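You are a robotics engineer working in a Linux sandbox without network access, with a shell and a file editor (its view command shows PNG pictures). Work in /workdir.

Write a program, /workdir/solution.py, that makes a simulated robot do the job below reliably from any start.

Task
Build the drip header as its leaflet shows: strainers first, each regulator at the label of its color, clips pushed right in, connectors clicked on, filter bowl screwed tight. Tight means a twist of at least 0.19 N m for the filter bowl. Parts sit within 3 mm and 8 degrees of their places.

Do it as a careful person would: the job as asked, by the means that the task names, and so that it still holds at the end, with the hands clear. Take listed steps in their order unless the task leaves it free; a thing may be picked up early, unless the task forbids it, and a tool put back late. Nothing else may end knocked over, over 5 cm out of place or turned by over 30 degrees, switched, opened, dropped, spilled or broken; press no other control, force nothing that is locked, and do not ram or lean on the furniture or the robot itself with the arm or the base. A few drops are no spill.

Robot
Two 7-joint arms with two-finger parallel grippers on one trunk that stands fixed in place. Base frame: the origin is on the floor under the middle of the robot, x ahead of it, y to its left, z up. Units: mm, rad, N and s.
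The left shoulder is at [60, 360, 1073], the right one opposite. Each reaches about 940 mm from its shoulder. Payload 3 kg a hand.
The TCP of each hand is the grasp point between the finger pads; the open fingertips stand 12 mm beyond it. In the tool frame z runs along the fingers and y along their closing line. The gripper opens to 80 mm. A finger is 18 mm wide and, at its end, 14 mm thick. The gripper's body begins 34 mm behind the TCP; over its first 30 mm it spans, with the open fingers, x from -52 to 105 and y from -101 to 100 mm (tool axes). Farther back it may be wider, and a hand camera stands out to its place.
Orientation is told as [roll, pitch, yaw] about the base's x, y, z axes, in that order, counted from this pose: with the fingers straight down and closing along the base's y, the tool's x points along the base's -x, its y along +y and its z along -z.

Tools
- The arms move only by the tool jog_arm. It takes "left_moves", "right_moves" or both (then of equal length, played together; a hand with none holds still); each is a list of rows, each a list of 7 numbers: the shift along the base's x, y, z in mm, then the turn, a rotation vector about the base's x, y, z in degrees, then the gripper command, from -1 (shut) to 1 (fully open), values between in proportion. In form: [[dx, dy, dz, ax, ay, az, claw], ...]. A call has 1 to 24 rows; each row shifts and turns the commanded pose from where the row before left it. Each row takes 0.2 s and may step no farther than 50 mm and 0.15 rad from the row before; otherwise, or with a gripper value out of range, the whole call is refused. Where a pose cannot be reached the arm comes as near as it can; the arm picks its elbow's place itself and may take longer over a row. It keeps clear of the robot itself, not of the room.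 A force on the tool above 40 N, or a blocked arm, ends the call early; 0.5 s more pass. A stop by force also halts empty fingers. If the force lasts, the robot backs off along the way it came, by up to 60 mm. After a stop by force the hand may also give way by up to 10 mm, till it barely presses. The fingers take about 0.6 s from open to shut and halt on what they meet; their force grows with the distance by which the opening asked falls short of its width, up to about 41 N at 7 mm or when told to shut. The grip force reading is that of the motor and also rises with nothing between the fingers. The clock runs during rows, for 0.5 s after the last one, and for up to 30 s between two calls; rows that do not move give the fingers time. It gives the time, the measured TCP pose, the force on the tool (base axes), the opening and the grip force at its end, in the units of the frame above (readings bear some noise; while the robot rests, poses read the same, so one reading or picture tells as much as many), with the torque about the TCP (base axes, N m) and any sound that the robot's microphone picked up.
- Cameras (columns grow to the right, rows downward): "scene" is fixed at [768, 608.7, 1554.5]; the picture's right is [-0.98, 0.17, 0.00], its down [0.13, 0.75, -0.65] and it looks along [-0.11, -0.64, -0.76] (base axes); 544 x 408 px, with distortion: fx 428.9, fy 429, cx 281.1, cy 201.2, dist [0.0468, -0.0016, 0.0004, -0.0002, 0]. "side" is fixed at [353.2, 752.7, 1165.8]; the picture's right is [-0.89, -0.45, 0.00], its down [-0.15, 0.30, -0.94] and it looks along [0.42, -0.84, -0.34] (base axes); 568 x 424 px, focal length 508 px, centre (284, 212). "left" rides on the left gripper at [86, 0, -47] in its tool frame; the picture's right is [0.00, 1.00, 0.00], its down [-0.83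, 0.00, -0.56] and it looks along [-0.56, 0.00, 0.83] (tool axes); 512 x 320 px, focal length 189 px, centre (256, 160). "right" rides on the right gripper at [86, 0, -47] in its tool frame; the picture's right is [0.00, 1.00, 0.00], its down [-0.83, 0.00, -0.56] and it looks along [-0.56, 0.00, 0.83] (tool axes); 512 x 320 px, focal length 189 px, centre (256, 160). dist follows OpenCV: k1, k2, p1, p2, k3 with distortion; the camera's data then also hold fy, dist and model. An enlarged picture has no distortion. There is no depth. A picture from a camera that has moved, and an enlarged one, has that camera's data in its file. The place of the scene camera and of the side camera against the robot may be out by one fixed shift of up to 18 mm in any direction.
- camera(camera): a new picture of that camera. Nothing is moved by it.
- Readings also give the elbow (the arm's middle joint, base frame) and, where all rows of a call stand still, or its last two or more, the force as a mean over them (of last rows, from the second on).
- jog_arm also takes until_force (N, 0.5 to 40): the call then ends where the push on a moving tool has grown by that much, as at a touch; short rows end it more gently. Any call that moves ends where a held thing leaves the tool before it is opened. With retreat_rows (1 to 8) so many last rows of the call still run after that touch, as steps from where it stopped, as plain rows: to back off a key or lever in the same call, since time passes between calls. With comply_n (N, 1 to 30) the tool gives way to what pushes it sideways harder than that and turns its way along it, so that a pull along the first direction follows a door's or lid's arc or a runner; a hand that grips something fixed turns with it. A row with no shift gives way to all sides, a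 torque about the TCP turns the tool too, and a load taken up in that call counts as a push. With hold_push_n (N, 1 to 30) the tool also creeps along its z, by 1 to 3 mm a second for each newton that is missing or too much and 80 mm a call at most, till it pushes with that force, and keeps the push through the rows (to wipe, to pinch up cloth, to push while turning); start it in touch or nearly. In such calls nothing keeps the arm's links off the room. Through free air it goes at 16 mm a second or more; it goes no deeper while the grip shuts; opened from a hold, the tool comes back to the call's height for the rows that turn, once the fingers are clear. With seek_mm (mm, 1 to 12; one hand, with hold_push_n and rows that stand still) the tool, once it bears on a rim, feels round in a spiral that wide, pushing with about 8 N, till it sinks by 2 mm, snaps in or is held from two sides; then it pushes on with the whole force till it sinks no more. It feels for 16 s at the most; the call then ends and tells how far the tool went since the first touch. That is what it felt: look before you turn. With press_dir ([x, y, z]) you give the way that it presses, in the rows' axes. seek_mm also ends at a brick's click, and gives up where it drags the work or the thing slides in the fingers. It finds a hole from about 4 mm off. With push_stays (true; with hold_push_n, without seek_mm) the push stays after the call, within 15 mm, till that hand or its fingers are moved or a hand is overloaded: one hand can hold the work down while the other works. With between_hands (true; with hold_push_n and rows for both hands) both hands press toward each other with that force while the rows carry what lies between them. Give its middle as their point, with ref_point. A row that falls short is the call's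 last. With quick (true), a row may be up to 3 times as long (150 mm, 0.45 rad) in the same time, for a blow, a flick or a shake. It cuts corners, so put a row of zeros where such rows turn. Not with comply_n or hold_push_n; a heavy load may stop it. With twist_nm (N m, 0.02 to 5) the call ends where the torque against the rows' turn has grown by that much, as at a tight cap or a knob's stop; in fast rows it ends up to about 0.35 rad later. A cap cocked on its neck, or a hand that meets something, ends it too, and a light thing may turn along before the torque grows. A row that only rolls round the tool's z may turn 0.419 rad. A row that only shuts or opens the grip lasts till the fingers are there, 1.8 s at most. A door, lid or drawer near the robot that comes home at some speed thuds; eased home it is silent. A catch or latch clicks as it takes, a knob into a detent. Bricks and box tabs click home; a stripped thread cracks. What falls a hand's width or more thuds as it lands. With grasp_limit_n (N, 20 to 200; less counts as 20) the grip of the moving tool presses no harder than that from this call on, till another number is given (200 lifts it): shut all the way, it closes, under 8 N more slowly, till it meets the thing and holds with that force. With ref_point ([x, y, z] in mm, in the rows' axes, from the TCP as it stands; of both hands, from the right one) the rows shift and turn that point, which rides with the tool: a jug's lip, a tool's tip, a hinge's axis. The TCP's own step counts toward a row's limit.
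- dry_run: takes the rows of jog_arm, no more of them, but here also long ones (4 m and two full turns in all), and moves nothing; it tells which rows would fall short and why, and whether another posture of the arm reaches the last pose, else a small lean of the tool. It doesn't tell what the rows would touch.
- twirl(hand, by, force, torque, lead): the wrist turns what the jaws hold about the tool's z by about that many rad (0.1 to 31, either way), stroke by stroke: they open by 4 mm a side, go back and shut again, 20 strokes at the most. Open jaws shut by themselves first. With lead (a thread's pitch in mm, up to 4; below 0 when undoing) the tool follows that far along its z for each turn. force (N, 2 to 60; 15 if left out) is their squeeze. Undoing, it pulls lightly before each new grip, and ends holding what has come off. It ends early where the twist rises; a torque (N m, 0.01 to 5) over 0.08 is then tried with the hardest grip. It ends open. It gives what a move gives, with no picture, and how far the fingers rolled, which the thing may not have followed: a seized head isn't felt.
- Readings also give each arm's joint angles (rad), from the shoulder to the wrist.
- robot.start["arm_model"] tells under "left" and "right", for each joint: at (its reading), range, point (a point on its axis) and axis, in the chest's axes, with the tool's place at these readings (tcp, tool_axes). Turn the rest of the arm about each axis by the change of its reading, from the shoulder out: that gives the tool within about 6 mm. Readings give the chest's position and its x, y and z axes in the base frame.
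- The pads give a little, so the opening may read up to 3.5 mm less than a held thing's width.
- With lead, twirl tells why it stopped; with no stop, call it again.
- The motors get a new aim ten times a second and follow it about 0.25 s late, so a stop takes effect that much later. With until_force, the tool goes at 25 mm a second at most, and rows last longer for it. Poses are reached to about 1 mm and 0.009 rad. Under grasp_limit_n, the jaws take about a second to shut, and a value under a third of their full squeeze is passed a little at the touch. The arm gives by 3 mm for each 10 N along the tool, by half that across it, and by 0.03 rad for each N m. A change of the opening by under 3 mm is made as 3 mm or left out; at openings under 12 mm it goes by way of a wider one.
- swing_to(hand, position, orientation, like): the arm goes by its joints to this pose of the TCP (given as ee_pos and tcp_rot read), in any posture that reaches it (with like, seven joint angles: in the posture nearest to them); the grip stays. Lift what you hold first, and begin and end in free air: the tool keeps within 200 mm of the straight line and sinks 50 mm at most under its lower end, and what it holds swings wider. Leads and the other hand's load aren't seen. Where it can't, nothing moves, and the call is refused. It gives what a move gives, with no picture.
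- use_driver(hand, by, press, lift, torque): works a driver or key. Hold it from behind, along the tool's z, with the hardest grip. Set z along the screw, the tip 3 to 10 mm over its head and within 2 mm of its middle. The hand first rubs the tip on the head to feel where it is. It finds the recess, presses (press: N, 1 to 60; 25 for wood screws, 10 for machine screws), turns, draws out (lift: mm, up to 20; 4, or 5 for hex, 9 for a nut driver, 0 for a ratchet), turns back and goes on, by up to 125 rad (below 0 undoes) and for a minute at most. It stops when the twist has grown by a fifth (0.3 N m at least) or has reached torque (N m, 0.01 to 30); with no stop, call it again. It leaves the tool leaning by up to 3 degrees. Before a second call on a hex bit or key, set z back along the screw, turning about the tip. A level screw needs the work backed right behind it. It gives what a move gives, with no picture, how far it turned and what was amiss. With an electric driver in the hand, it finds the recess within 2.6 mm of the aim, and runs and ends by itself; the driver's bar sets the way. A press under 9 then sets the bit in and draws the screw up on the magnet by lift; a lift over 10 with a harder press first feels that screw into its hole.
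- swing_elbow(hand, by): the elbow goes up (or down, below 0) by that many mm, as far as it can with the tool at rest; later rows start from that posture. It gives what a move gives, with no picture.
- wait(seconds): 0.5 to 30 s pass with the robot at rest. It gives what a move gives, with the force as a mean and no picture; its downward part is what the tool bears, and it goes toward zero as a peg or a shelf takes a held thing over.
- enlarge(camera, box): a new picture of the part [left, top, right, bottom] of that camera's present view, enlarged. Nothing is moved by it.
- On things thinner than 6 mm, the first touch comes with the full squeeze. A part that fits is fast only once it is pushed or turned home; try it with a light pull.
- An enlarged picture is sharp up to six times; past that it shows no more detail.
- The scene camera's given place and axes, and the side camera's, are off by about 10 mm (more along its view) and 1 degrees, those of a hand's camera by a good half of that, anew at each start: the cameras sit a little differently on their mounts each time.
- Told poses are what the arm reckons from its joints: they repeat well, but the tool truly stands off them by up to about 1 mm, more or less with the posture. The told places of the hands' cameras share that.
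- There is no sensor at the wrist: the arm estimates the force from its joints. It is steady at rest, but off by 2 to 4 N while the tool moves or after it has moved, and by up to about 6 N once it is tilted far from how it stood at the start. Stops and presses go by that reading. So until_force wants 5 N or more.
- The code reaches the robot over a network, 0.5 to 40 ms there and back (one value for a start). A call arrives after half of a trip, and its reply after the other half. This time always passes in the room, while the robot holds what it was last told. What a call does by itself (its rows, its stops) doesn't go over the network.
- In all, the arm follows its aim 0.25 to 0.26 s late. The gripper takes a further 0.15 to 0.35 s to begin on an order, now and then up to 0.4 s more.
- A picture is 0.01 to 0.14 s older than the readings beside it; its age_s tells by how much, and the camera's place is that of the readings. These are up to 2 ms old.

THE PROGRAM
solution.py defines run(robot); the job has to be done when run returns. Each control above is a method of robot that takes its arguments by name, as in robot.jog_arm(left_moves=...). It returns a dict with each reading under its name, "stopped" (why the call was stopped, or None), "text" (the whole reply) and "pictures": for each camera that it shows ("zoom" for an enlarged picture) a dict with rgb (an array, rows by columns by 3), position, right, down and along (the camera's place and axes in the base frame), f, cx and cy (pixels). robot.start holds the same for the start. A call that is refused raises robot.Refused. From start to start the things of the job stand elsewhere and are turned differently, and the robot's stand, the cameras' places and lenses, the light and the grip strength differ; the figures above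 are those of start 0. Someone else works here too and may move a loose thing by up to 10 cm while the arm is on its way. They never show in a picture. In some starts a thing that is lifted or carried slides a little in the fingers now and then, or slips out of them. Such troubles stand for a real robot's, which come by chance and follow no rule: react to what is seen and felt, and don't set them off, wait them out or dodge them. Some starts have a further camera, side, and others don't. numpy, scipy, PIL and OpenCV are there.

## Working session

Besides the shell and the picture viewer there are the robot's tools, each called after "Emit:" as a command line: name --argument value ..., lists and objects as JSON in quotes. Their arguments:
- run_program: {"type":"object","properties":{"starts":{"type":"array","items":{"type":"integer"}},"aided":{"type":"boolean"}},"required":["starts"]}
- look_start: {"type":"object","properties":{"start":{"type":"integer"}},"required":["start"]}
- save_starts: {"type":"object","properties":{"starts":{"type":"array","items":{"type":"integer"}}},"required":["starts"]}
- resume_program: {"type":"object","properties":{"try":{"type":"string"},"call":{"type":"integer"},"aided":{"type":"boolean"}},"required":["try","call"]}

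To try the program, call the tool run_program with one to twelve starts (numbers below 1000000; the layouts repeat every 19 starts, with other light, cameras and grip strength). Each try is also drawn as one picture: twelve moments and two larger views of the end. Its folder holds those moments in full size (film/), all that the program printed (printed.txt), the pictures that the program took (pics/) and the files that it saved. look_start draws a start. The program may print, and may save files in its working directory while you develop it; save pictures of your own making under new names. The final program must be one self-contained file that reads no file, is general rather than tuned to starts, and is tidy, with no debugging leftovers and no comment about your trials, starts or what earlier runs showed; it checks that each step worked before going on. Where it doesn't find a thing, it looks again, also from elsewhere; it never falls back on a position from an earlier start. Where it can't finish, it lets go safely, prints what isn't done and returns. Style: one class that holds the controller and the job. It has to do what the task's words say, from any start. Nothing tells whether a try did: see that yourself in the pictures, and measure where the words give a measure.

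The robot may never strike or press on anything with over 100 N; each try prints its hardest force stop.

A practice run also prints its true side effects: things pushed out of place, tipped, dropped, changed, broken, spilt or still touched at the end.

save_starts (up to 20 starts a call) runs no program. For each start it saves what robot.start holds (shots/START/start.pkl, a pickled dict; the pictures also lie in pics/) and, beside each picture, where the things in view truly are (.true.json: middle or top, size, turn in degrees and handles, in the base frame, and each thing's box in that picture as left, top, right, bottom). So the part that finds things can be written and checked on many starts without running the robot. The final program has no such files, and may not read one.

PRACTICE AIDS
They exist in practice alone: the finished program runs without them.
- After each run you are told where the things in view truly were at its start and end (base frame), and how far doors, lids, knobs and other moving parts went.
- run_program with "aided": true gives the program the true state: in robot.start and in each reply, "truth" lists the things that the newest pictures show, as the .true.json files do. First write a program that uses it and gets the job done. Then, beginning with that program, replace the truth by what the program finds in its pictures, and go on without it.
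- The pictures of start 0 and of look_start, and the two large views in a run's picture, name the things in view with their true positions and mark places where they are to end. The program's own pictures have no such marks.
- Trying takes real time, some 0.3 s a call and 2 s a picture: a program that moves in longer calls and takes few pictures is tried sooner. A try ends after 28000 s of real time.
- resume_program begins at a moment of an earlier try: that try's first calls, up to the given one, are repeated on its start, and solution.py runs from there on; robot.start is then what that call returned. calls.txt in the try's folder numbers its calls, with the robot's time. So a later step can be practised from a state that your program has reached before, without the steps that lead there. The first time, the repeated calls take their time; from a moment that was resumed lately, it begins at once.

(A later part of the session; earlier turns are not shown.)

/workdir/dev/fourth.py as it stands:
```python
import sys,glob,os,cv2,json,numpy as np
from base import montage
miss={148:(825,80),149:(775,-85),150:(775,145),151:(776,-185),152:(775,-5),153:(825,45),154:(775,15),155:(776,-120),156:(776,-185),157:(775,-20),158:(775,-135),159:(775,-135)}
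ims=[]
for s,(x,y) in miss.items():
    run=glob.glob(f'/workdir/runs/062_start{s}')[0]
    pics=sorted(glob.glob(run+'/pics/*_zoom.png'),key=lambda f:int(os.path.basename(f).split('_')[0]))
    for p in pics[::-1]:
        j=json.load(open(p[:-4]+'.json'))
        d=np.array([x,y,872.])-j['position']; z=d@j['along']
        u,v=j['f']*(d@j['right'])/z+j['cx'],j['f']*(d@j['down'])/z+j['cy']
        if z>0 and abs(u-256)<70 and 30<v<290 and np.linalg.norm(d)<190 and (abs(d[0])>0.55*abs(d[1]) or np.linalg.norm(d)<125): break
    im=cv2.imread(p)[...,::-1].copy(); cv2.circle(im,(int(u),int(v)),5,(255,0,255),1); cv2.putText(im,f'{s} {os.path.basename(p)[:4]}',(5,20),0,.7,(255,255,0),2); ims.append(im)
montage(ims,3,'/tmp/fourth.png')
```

View /workdir/runs/063_start171/film.png

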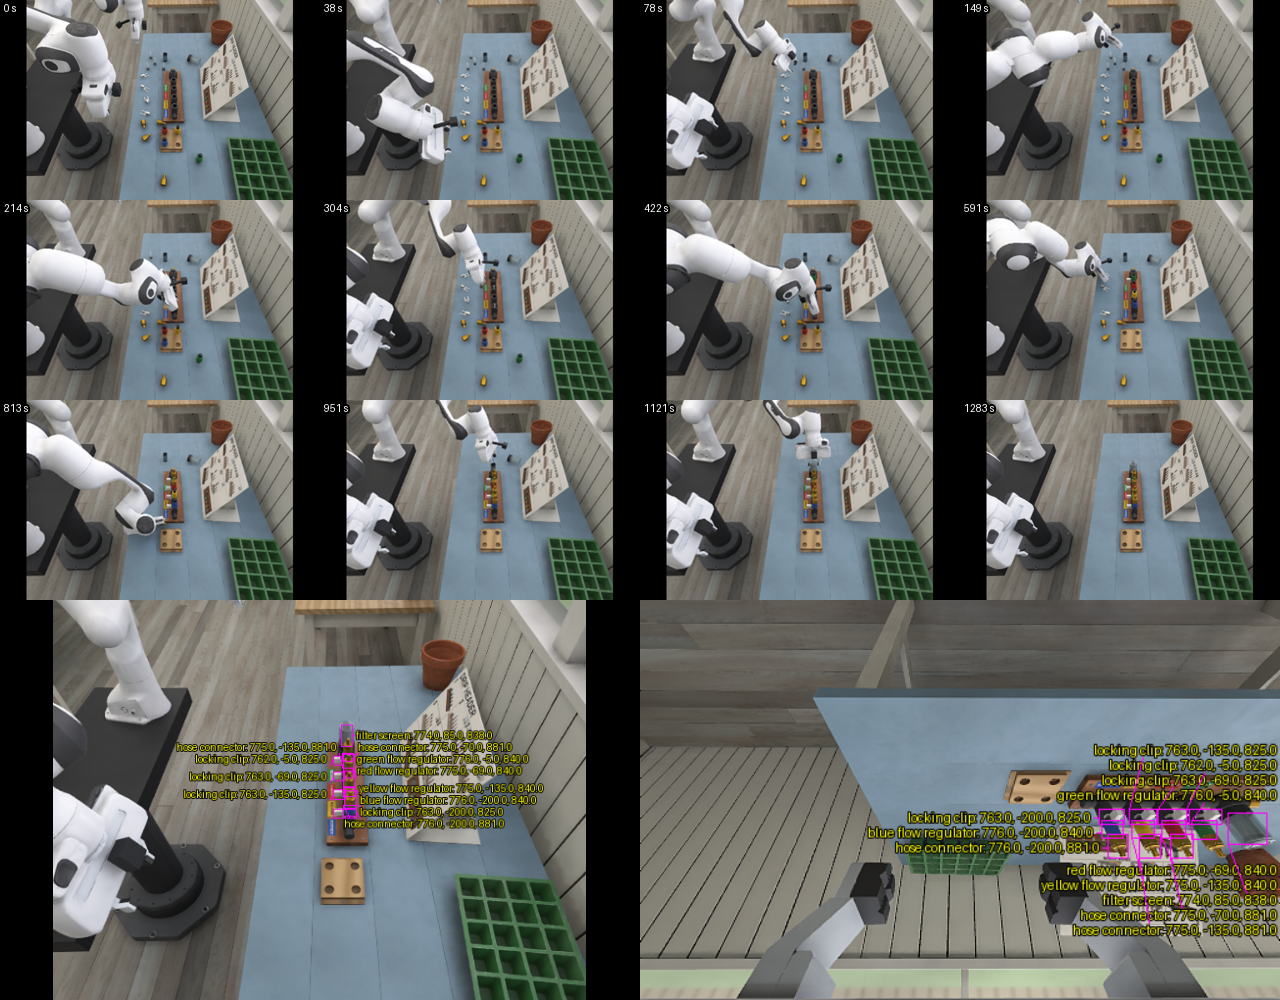

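View /tmp/ends_a.png

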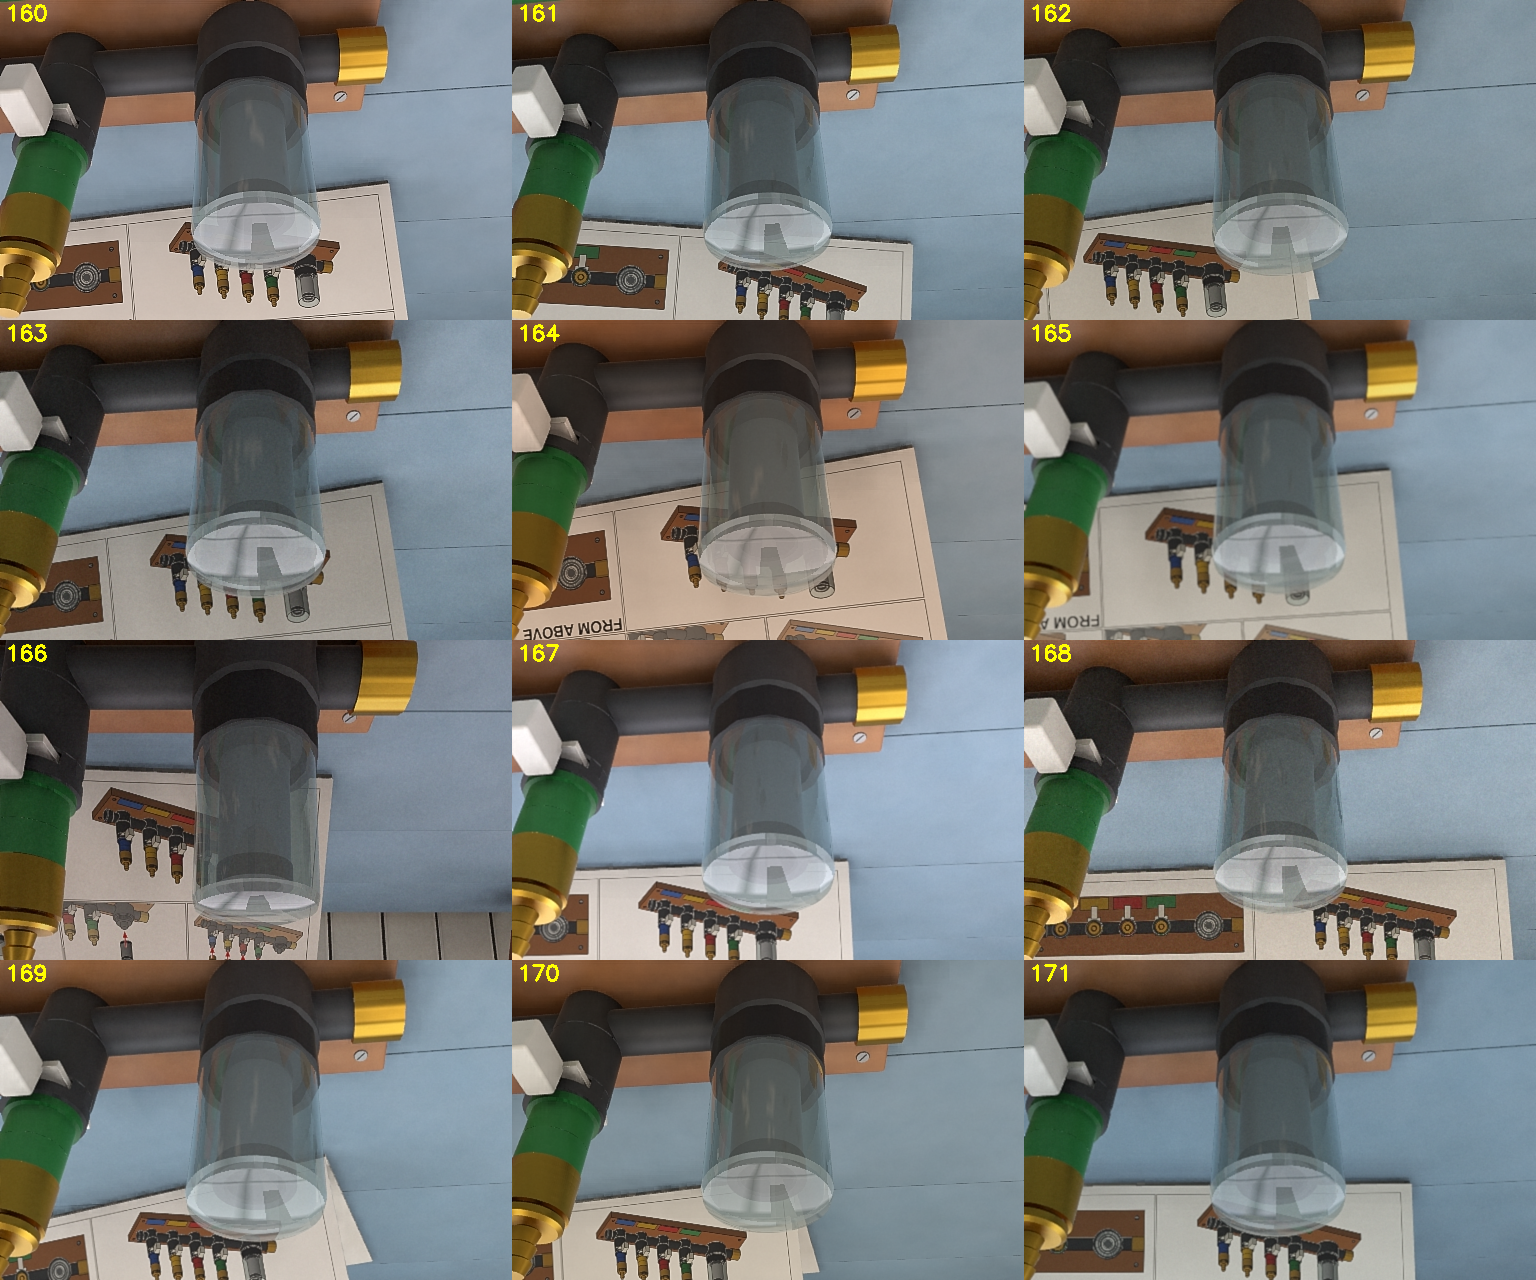

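```bash
cd /workdir; sed -n 484,506p runs/063_start171/calls.txt | tr '\n' '|'; cd dev; python3 bycall.py /tmp/x.png 063_start171 486 488 505 516 532 534; cat exp.sh; sed -n 1,60p ../src/p8_dev.py
```

```text
484 952.0 s enlarge|485 959.0 s jog_arm|486 959.0 s enlarge|487 960.5 s jog_arm|488 960.5 s enlarge|489 961.8 s jog_arm|490 966.7 s jog_arm|491 968.4 s jog_arm|492 969.9 s jog_arm|493 971.3 s jog_arm|494 975.9 s jog_arm|495 977.4 s jog_arm|496 978.3 s jog_arm|497 979.6 s jog_arm|498 980.9 s jog_arm|499 982.3 s jog_arm|500 985.0 s jog_arm|501 986.5 s jog_arm|502 987.5 s jog_arm|503 992.4 s jog_arm|504 997.6 s jog_arm|505 997.6 s enlarge|506 999.7 s jog_arm|# usage: exp.sh experiment.py  (solution.py = job + loader + experiment)
sh /workdir/dev/build.sh; cat /workdir/dev/job.py /workdir/dev/resume.py $1 > /workdir/solution.py


import pickle, time
DUMP = True


def log(*words):
    np.set_printoptions(precision=2, suppress=True, linewidth=250)
    text = " ".join(str(round(float(w), 2) if isinstance(w, (float, np.floating)) else w) for w in words)
    with open("log.txt", "a") as f:
        f.write(text + "\n")


def dump(tag, name, pose, views, others, count=[0]):
    if DUMP:
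        count[0] += 1
        pickle.dump(dict(tag=tag, name=name, pose=pose, others=[(getattr(o, "name", name), o.pose) for o in others],
                         views=[dict(hand=v.hand, tool=v.tool, mount=v.camera.mount, tint=v.camera.tint, f=v.f, centre=v.centre,
                                     png=cv2.imencode(".jpg", v.rgb, [1, 97, cv2.IMWRITE_JPEG_SAMPLING_FACTOR, cv2.IMWRITE_JPEG_SAMPLING_FACTOR_444])[1],
                                     hand_poses=[h.pose for h in v.own_hand]) for v in views]), open(f"dump{count[0]:03d}.pkl", "wb"))


def save(j):
    t = j.readings["time"]
    pickle.dump(dict(time=t, fixed=[(f.name, f.pose) for f in j.fixed], loose=[(f.name, f.pose) for f in j.loose], headers=j.headers,
                     cameras=j.cameras, arms={h: {k: v for k, v in vars(a).items() if k in ("zero", "limits", "tool", "points", "axes")} for h, a in j.arms.items()},
                     places=j.places, bare=np.uint8(j.bare[::5, ::5]), terrain=np.float32(j.terrain[::5, ::5] - j.bench).astype(np.float16),
                     unparked=j.unparked, openings=j.openings), open(f"state{int(t):04d}.pkl", "wb"))
```

View /tmp/x.png

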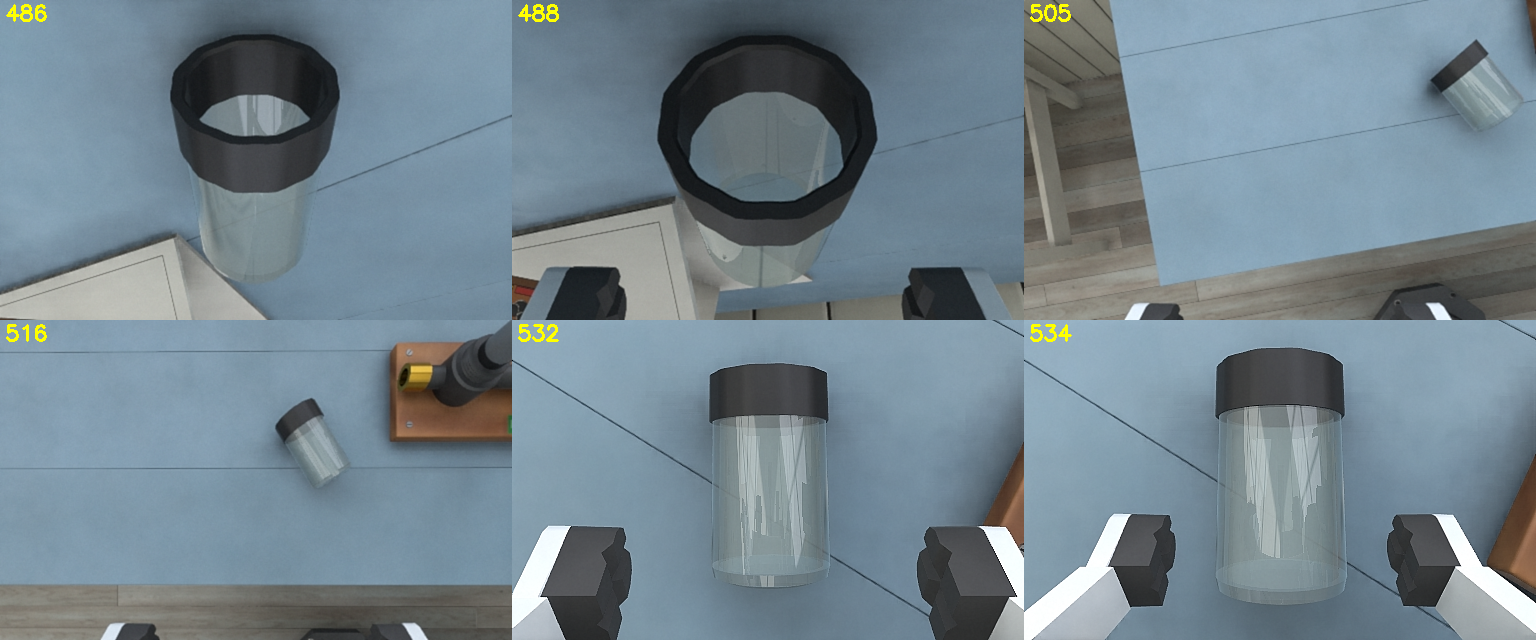

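```bash
cd /workdir; cat > solution.py <<'E'
def run(robot):
    print(robot.start["text"])
    for name in ("scene", "side", "left"):
        try:
            robot.camera(camera=name)
        except robot.Refused as refusal:
            print(refusal)
E
```

```text
(no output)
```

Emit:
resume_program --try "063_start171" --call 495

```text
start 171: the program ran to its end; ended at 977 s after 3 calls; force stops 0; side effects: drip bowl is still touched; picture: runs/064_start171/film.png
truly, at the start (base frame, mm): mesh strainer middle [715.0, 183.0, 769.0], turned -63.0 degrees; green flow regulator middle [877.0, -457.0, 777.0], turned -88.0 degrees; locking clip middle [592.0, 121.0, 749.0], turned -57.0 degrees; mesh strainer middle [607.0, 186.0, 769.0], turned 81.0 degrees; red flow regulator middle [723.0, -318.0, 781.0], turned -90.0 degrees; locking clip middle [599.0, 5.0, 749.0], turned -123.0 degrees; mesh strainer middle [653.0, 240.0, 769.0], turned 64.0 degrees; yellow flow regulator middle [787.0, -318.0, 781.0], turned -90.0 degrees; locking clip middle [618.0, -90.0, 749.0], turned 16.0 degrees; mesh strainer middle [621.0, 308.0, 769.0], turned -49.0 degrees; blue flow regulator middle [723.0, -382.0, 781.0], turned -90.0 degrees; locking clip middle [615.0, -186.0, 749.0], turned 68.0 degrees; filter screen middle [725.0, 282.0, 770.0], turned -137.0 degrees; hose connector middle [707.0, -256.0, 753.0], turned 77.0 degrees; hose connector middle [634.0, -339.0, 753.0], turned 130.0 degrees; hose connector middle [613.0, -266.0, 753.0], turned 15.0 degrees
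truly, at the end (base frame, mm): green flow regulator middle [776.0, -5.0, 840.0], turned -62.0 degrees; locking clip middle [763.0, -200.0, 825.0], turned -90.0 degrees; red flow regulator middle [775.0, -69.0, 840.0], turned -75.0 degrees; locking clip middle [763.0, -69.0, 825.0], turned -90.0 degrees; yellow flow regulator middle [775.0, -135.0, 840.0], turned 49.0 degrees; locking clip middle [762.0, -5.0, 825.0], turned -91.0 degrees; blue flow regulator middle [776.0, -200.0, 840.0], turned 98.0 degrees; locking clip middle [763.0, -135.0, 825.0], turned -91.0 degrees; filter screen middle [774.0, 85.0, 838.0], turned 24.0 degrees; hose connector middle [776.0, -200.0, 881.0], turned -162.0 degrees; hose connector middle [775.0, -70.0, 881.0], turned 79.0 degrees; hose connector middle [775.0, -135.0, 881.0], turned 82.0 degrees; hose connector middle [776.0, -5.0, 881.0], turned 120.0 degrees; filter bowl middle [709.0, 237.0, 765.0], turned -67.0 degrees; drip header leaflet middle [1041.0, -30.0, 873.0], turned -94.0 degrees
time: 977.4
left_ee_pos: [715.8, 243.2, 797.4]
left_tcp_rot: [0.007, -0.429, -2.621]
left_force: [2.3, -1.9, 23.8]
left_wrist_torque: [0.14, 0.11, -0.18]
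left_opening: 31.6
left_finger_force: 31.2
left_joint angles: [-0.469, 1.173, 0.866, 1.307, -0.539, 1.316, -2.243]
left_elbow: [367.0, 445.0, 1146.2]
right_ee_pos: [429.4, -520.6, 1060.3]
right_tcp_rot: [0.005, -0.351, -0.002]
right_force: [-1.8, -1.6, -0.2]
right_wrist_torque: [0.12, -0.03, 0.09]
right_opening: 41.2
right_finger_force: 0.1
right_joint angles: [-0.52, -0.586, 0.079, 2.761, 0.318, 0.672, -0.668]
right_elbow: [-29.0, -301.9, 1381.9]
left joints allow a turn about the tool's z of: [1.571, -4.712]
chest position: [-0.5, -0.2, 1072.9]
chest axes: [[1.0, 0.0, 0.0006], [0.0, 1.0, 0.0002], [-0.0006, -0.0002, 1.0]]
```

```bash
cd /workdir; cp /tmp/final_063.py solution.py; cmp solution.py runs/063_start171/solution.py && cmp solution.py runs/062_start148/solution.py && echo "same file as both batches"; python3 -c "import ast;ast.parse(open('solution.py').read())"; cd dev; python3 - <<'E'
import re
s=open('fourth.py').read()
s=re.sub(r"miss=\{.*\}","miss={161:(775,-20),163:(825,-85),165:(776,-135),166:(875,-150),167:(825,81),168:(775,-86),170:(776,-185)}",s).replace('062_','063_')
open('fourth2.py','w').write(s)
E
python3 fourth2.py
```

```text
same file as both batches
```

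View /tmp/fourth.png

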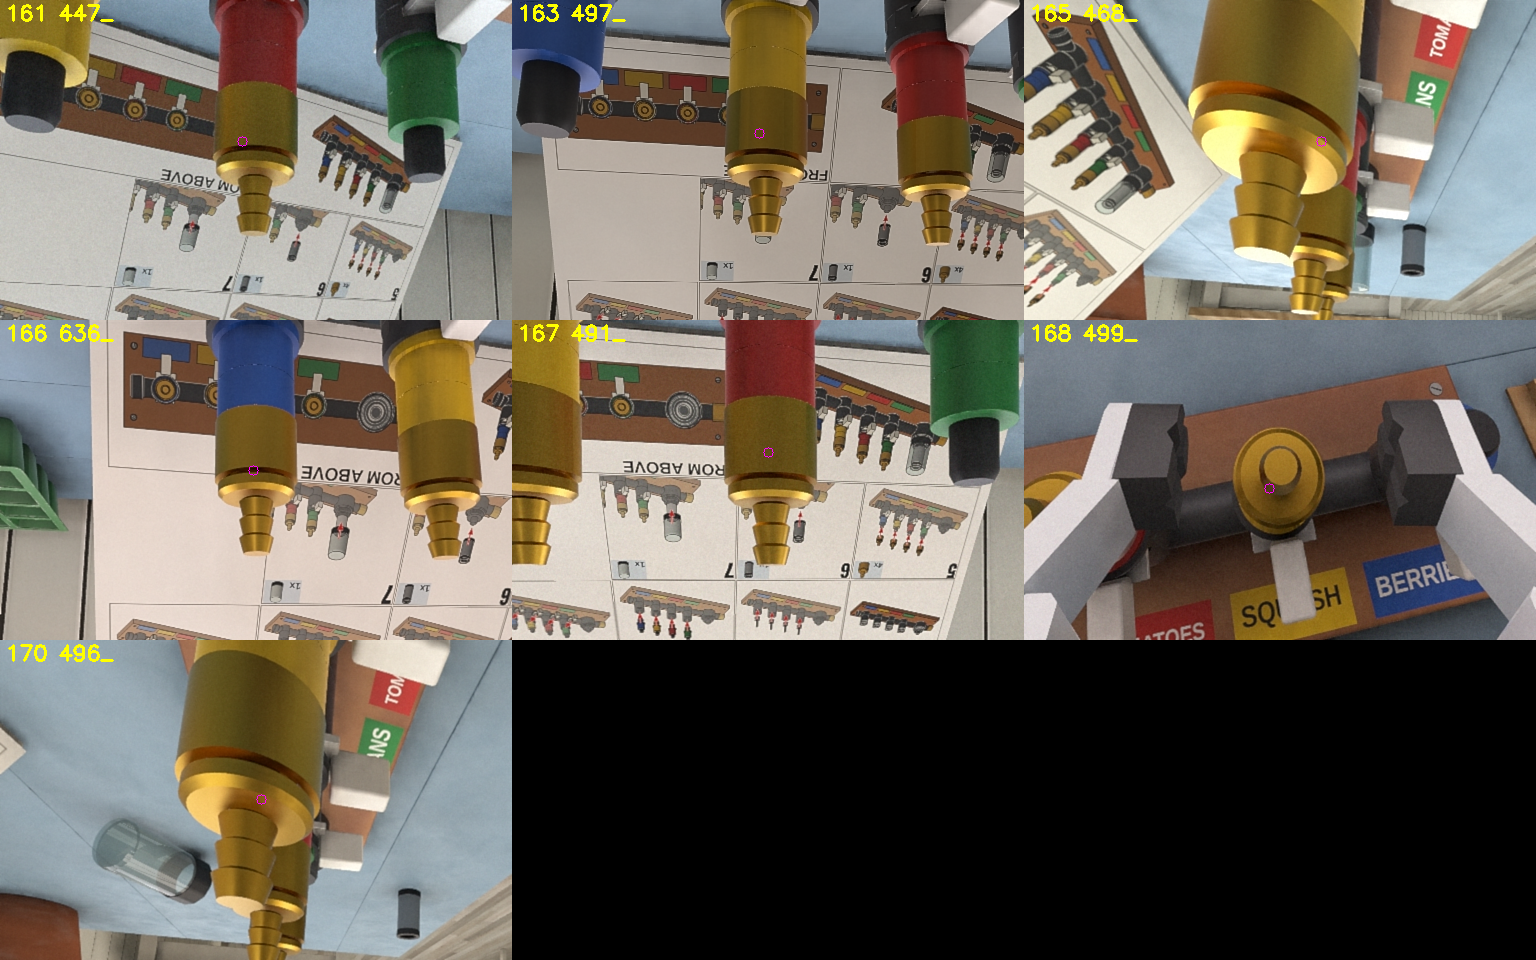

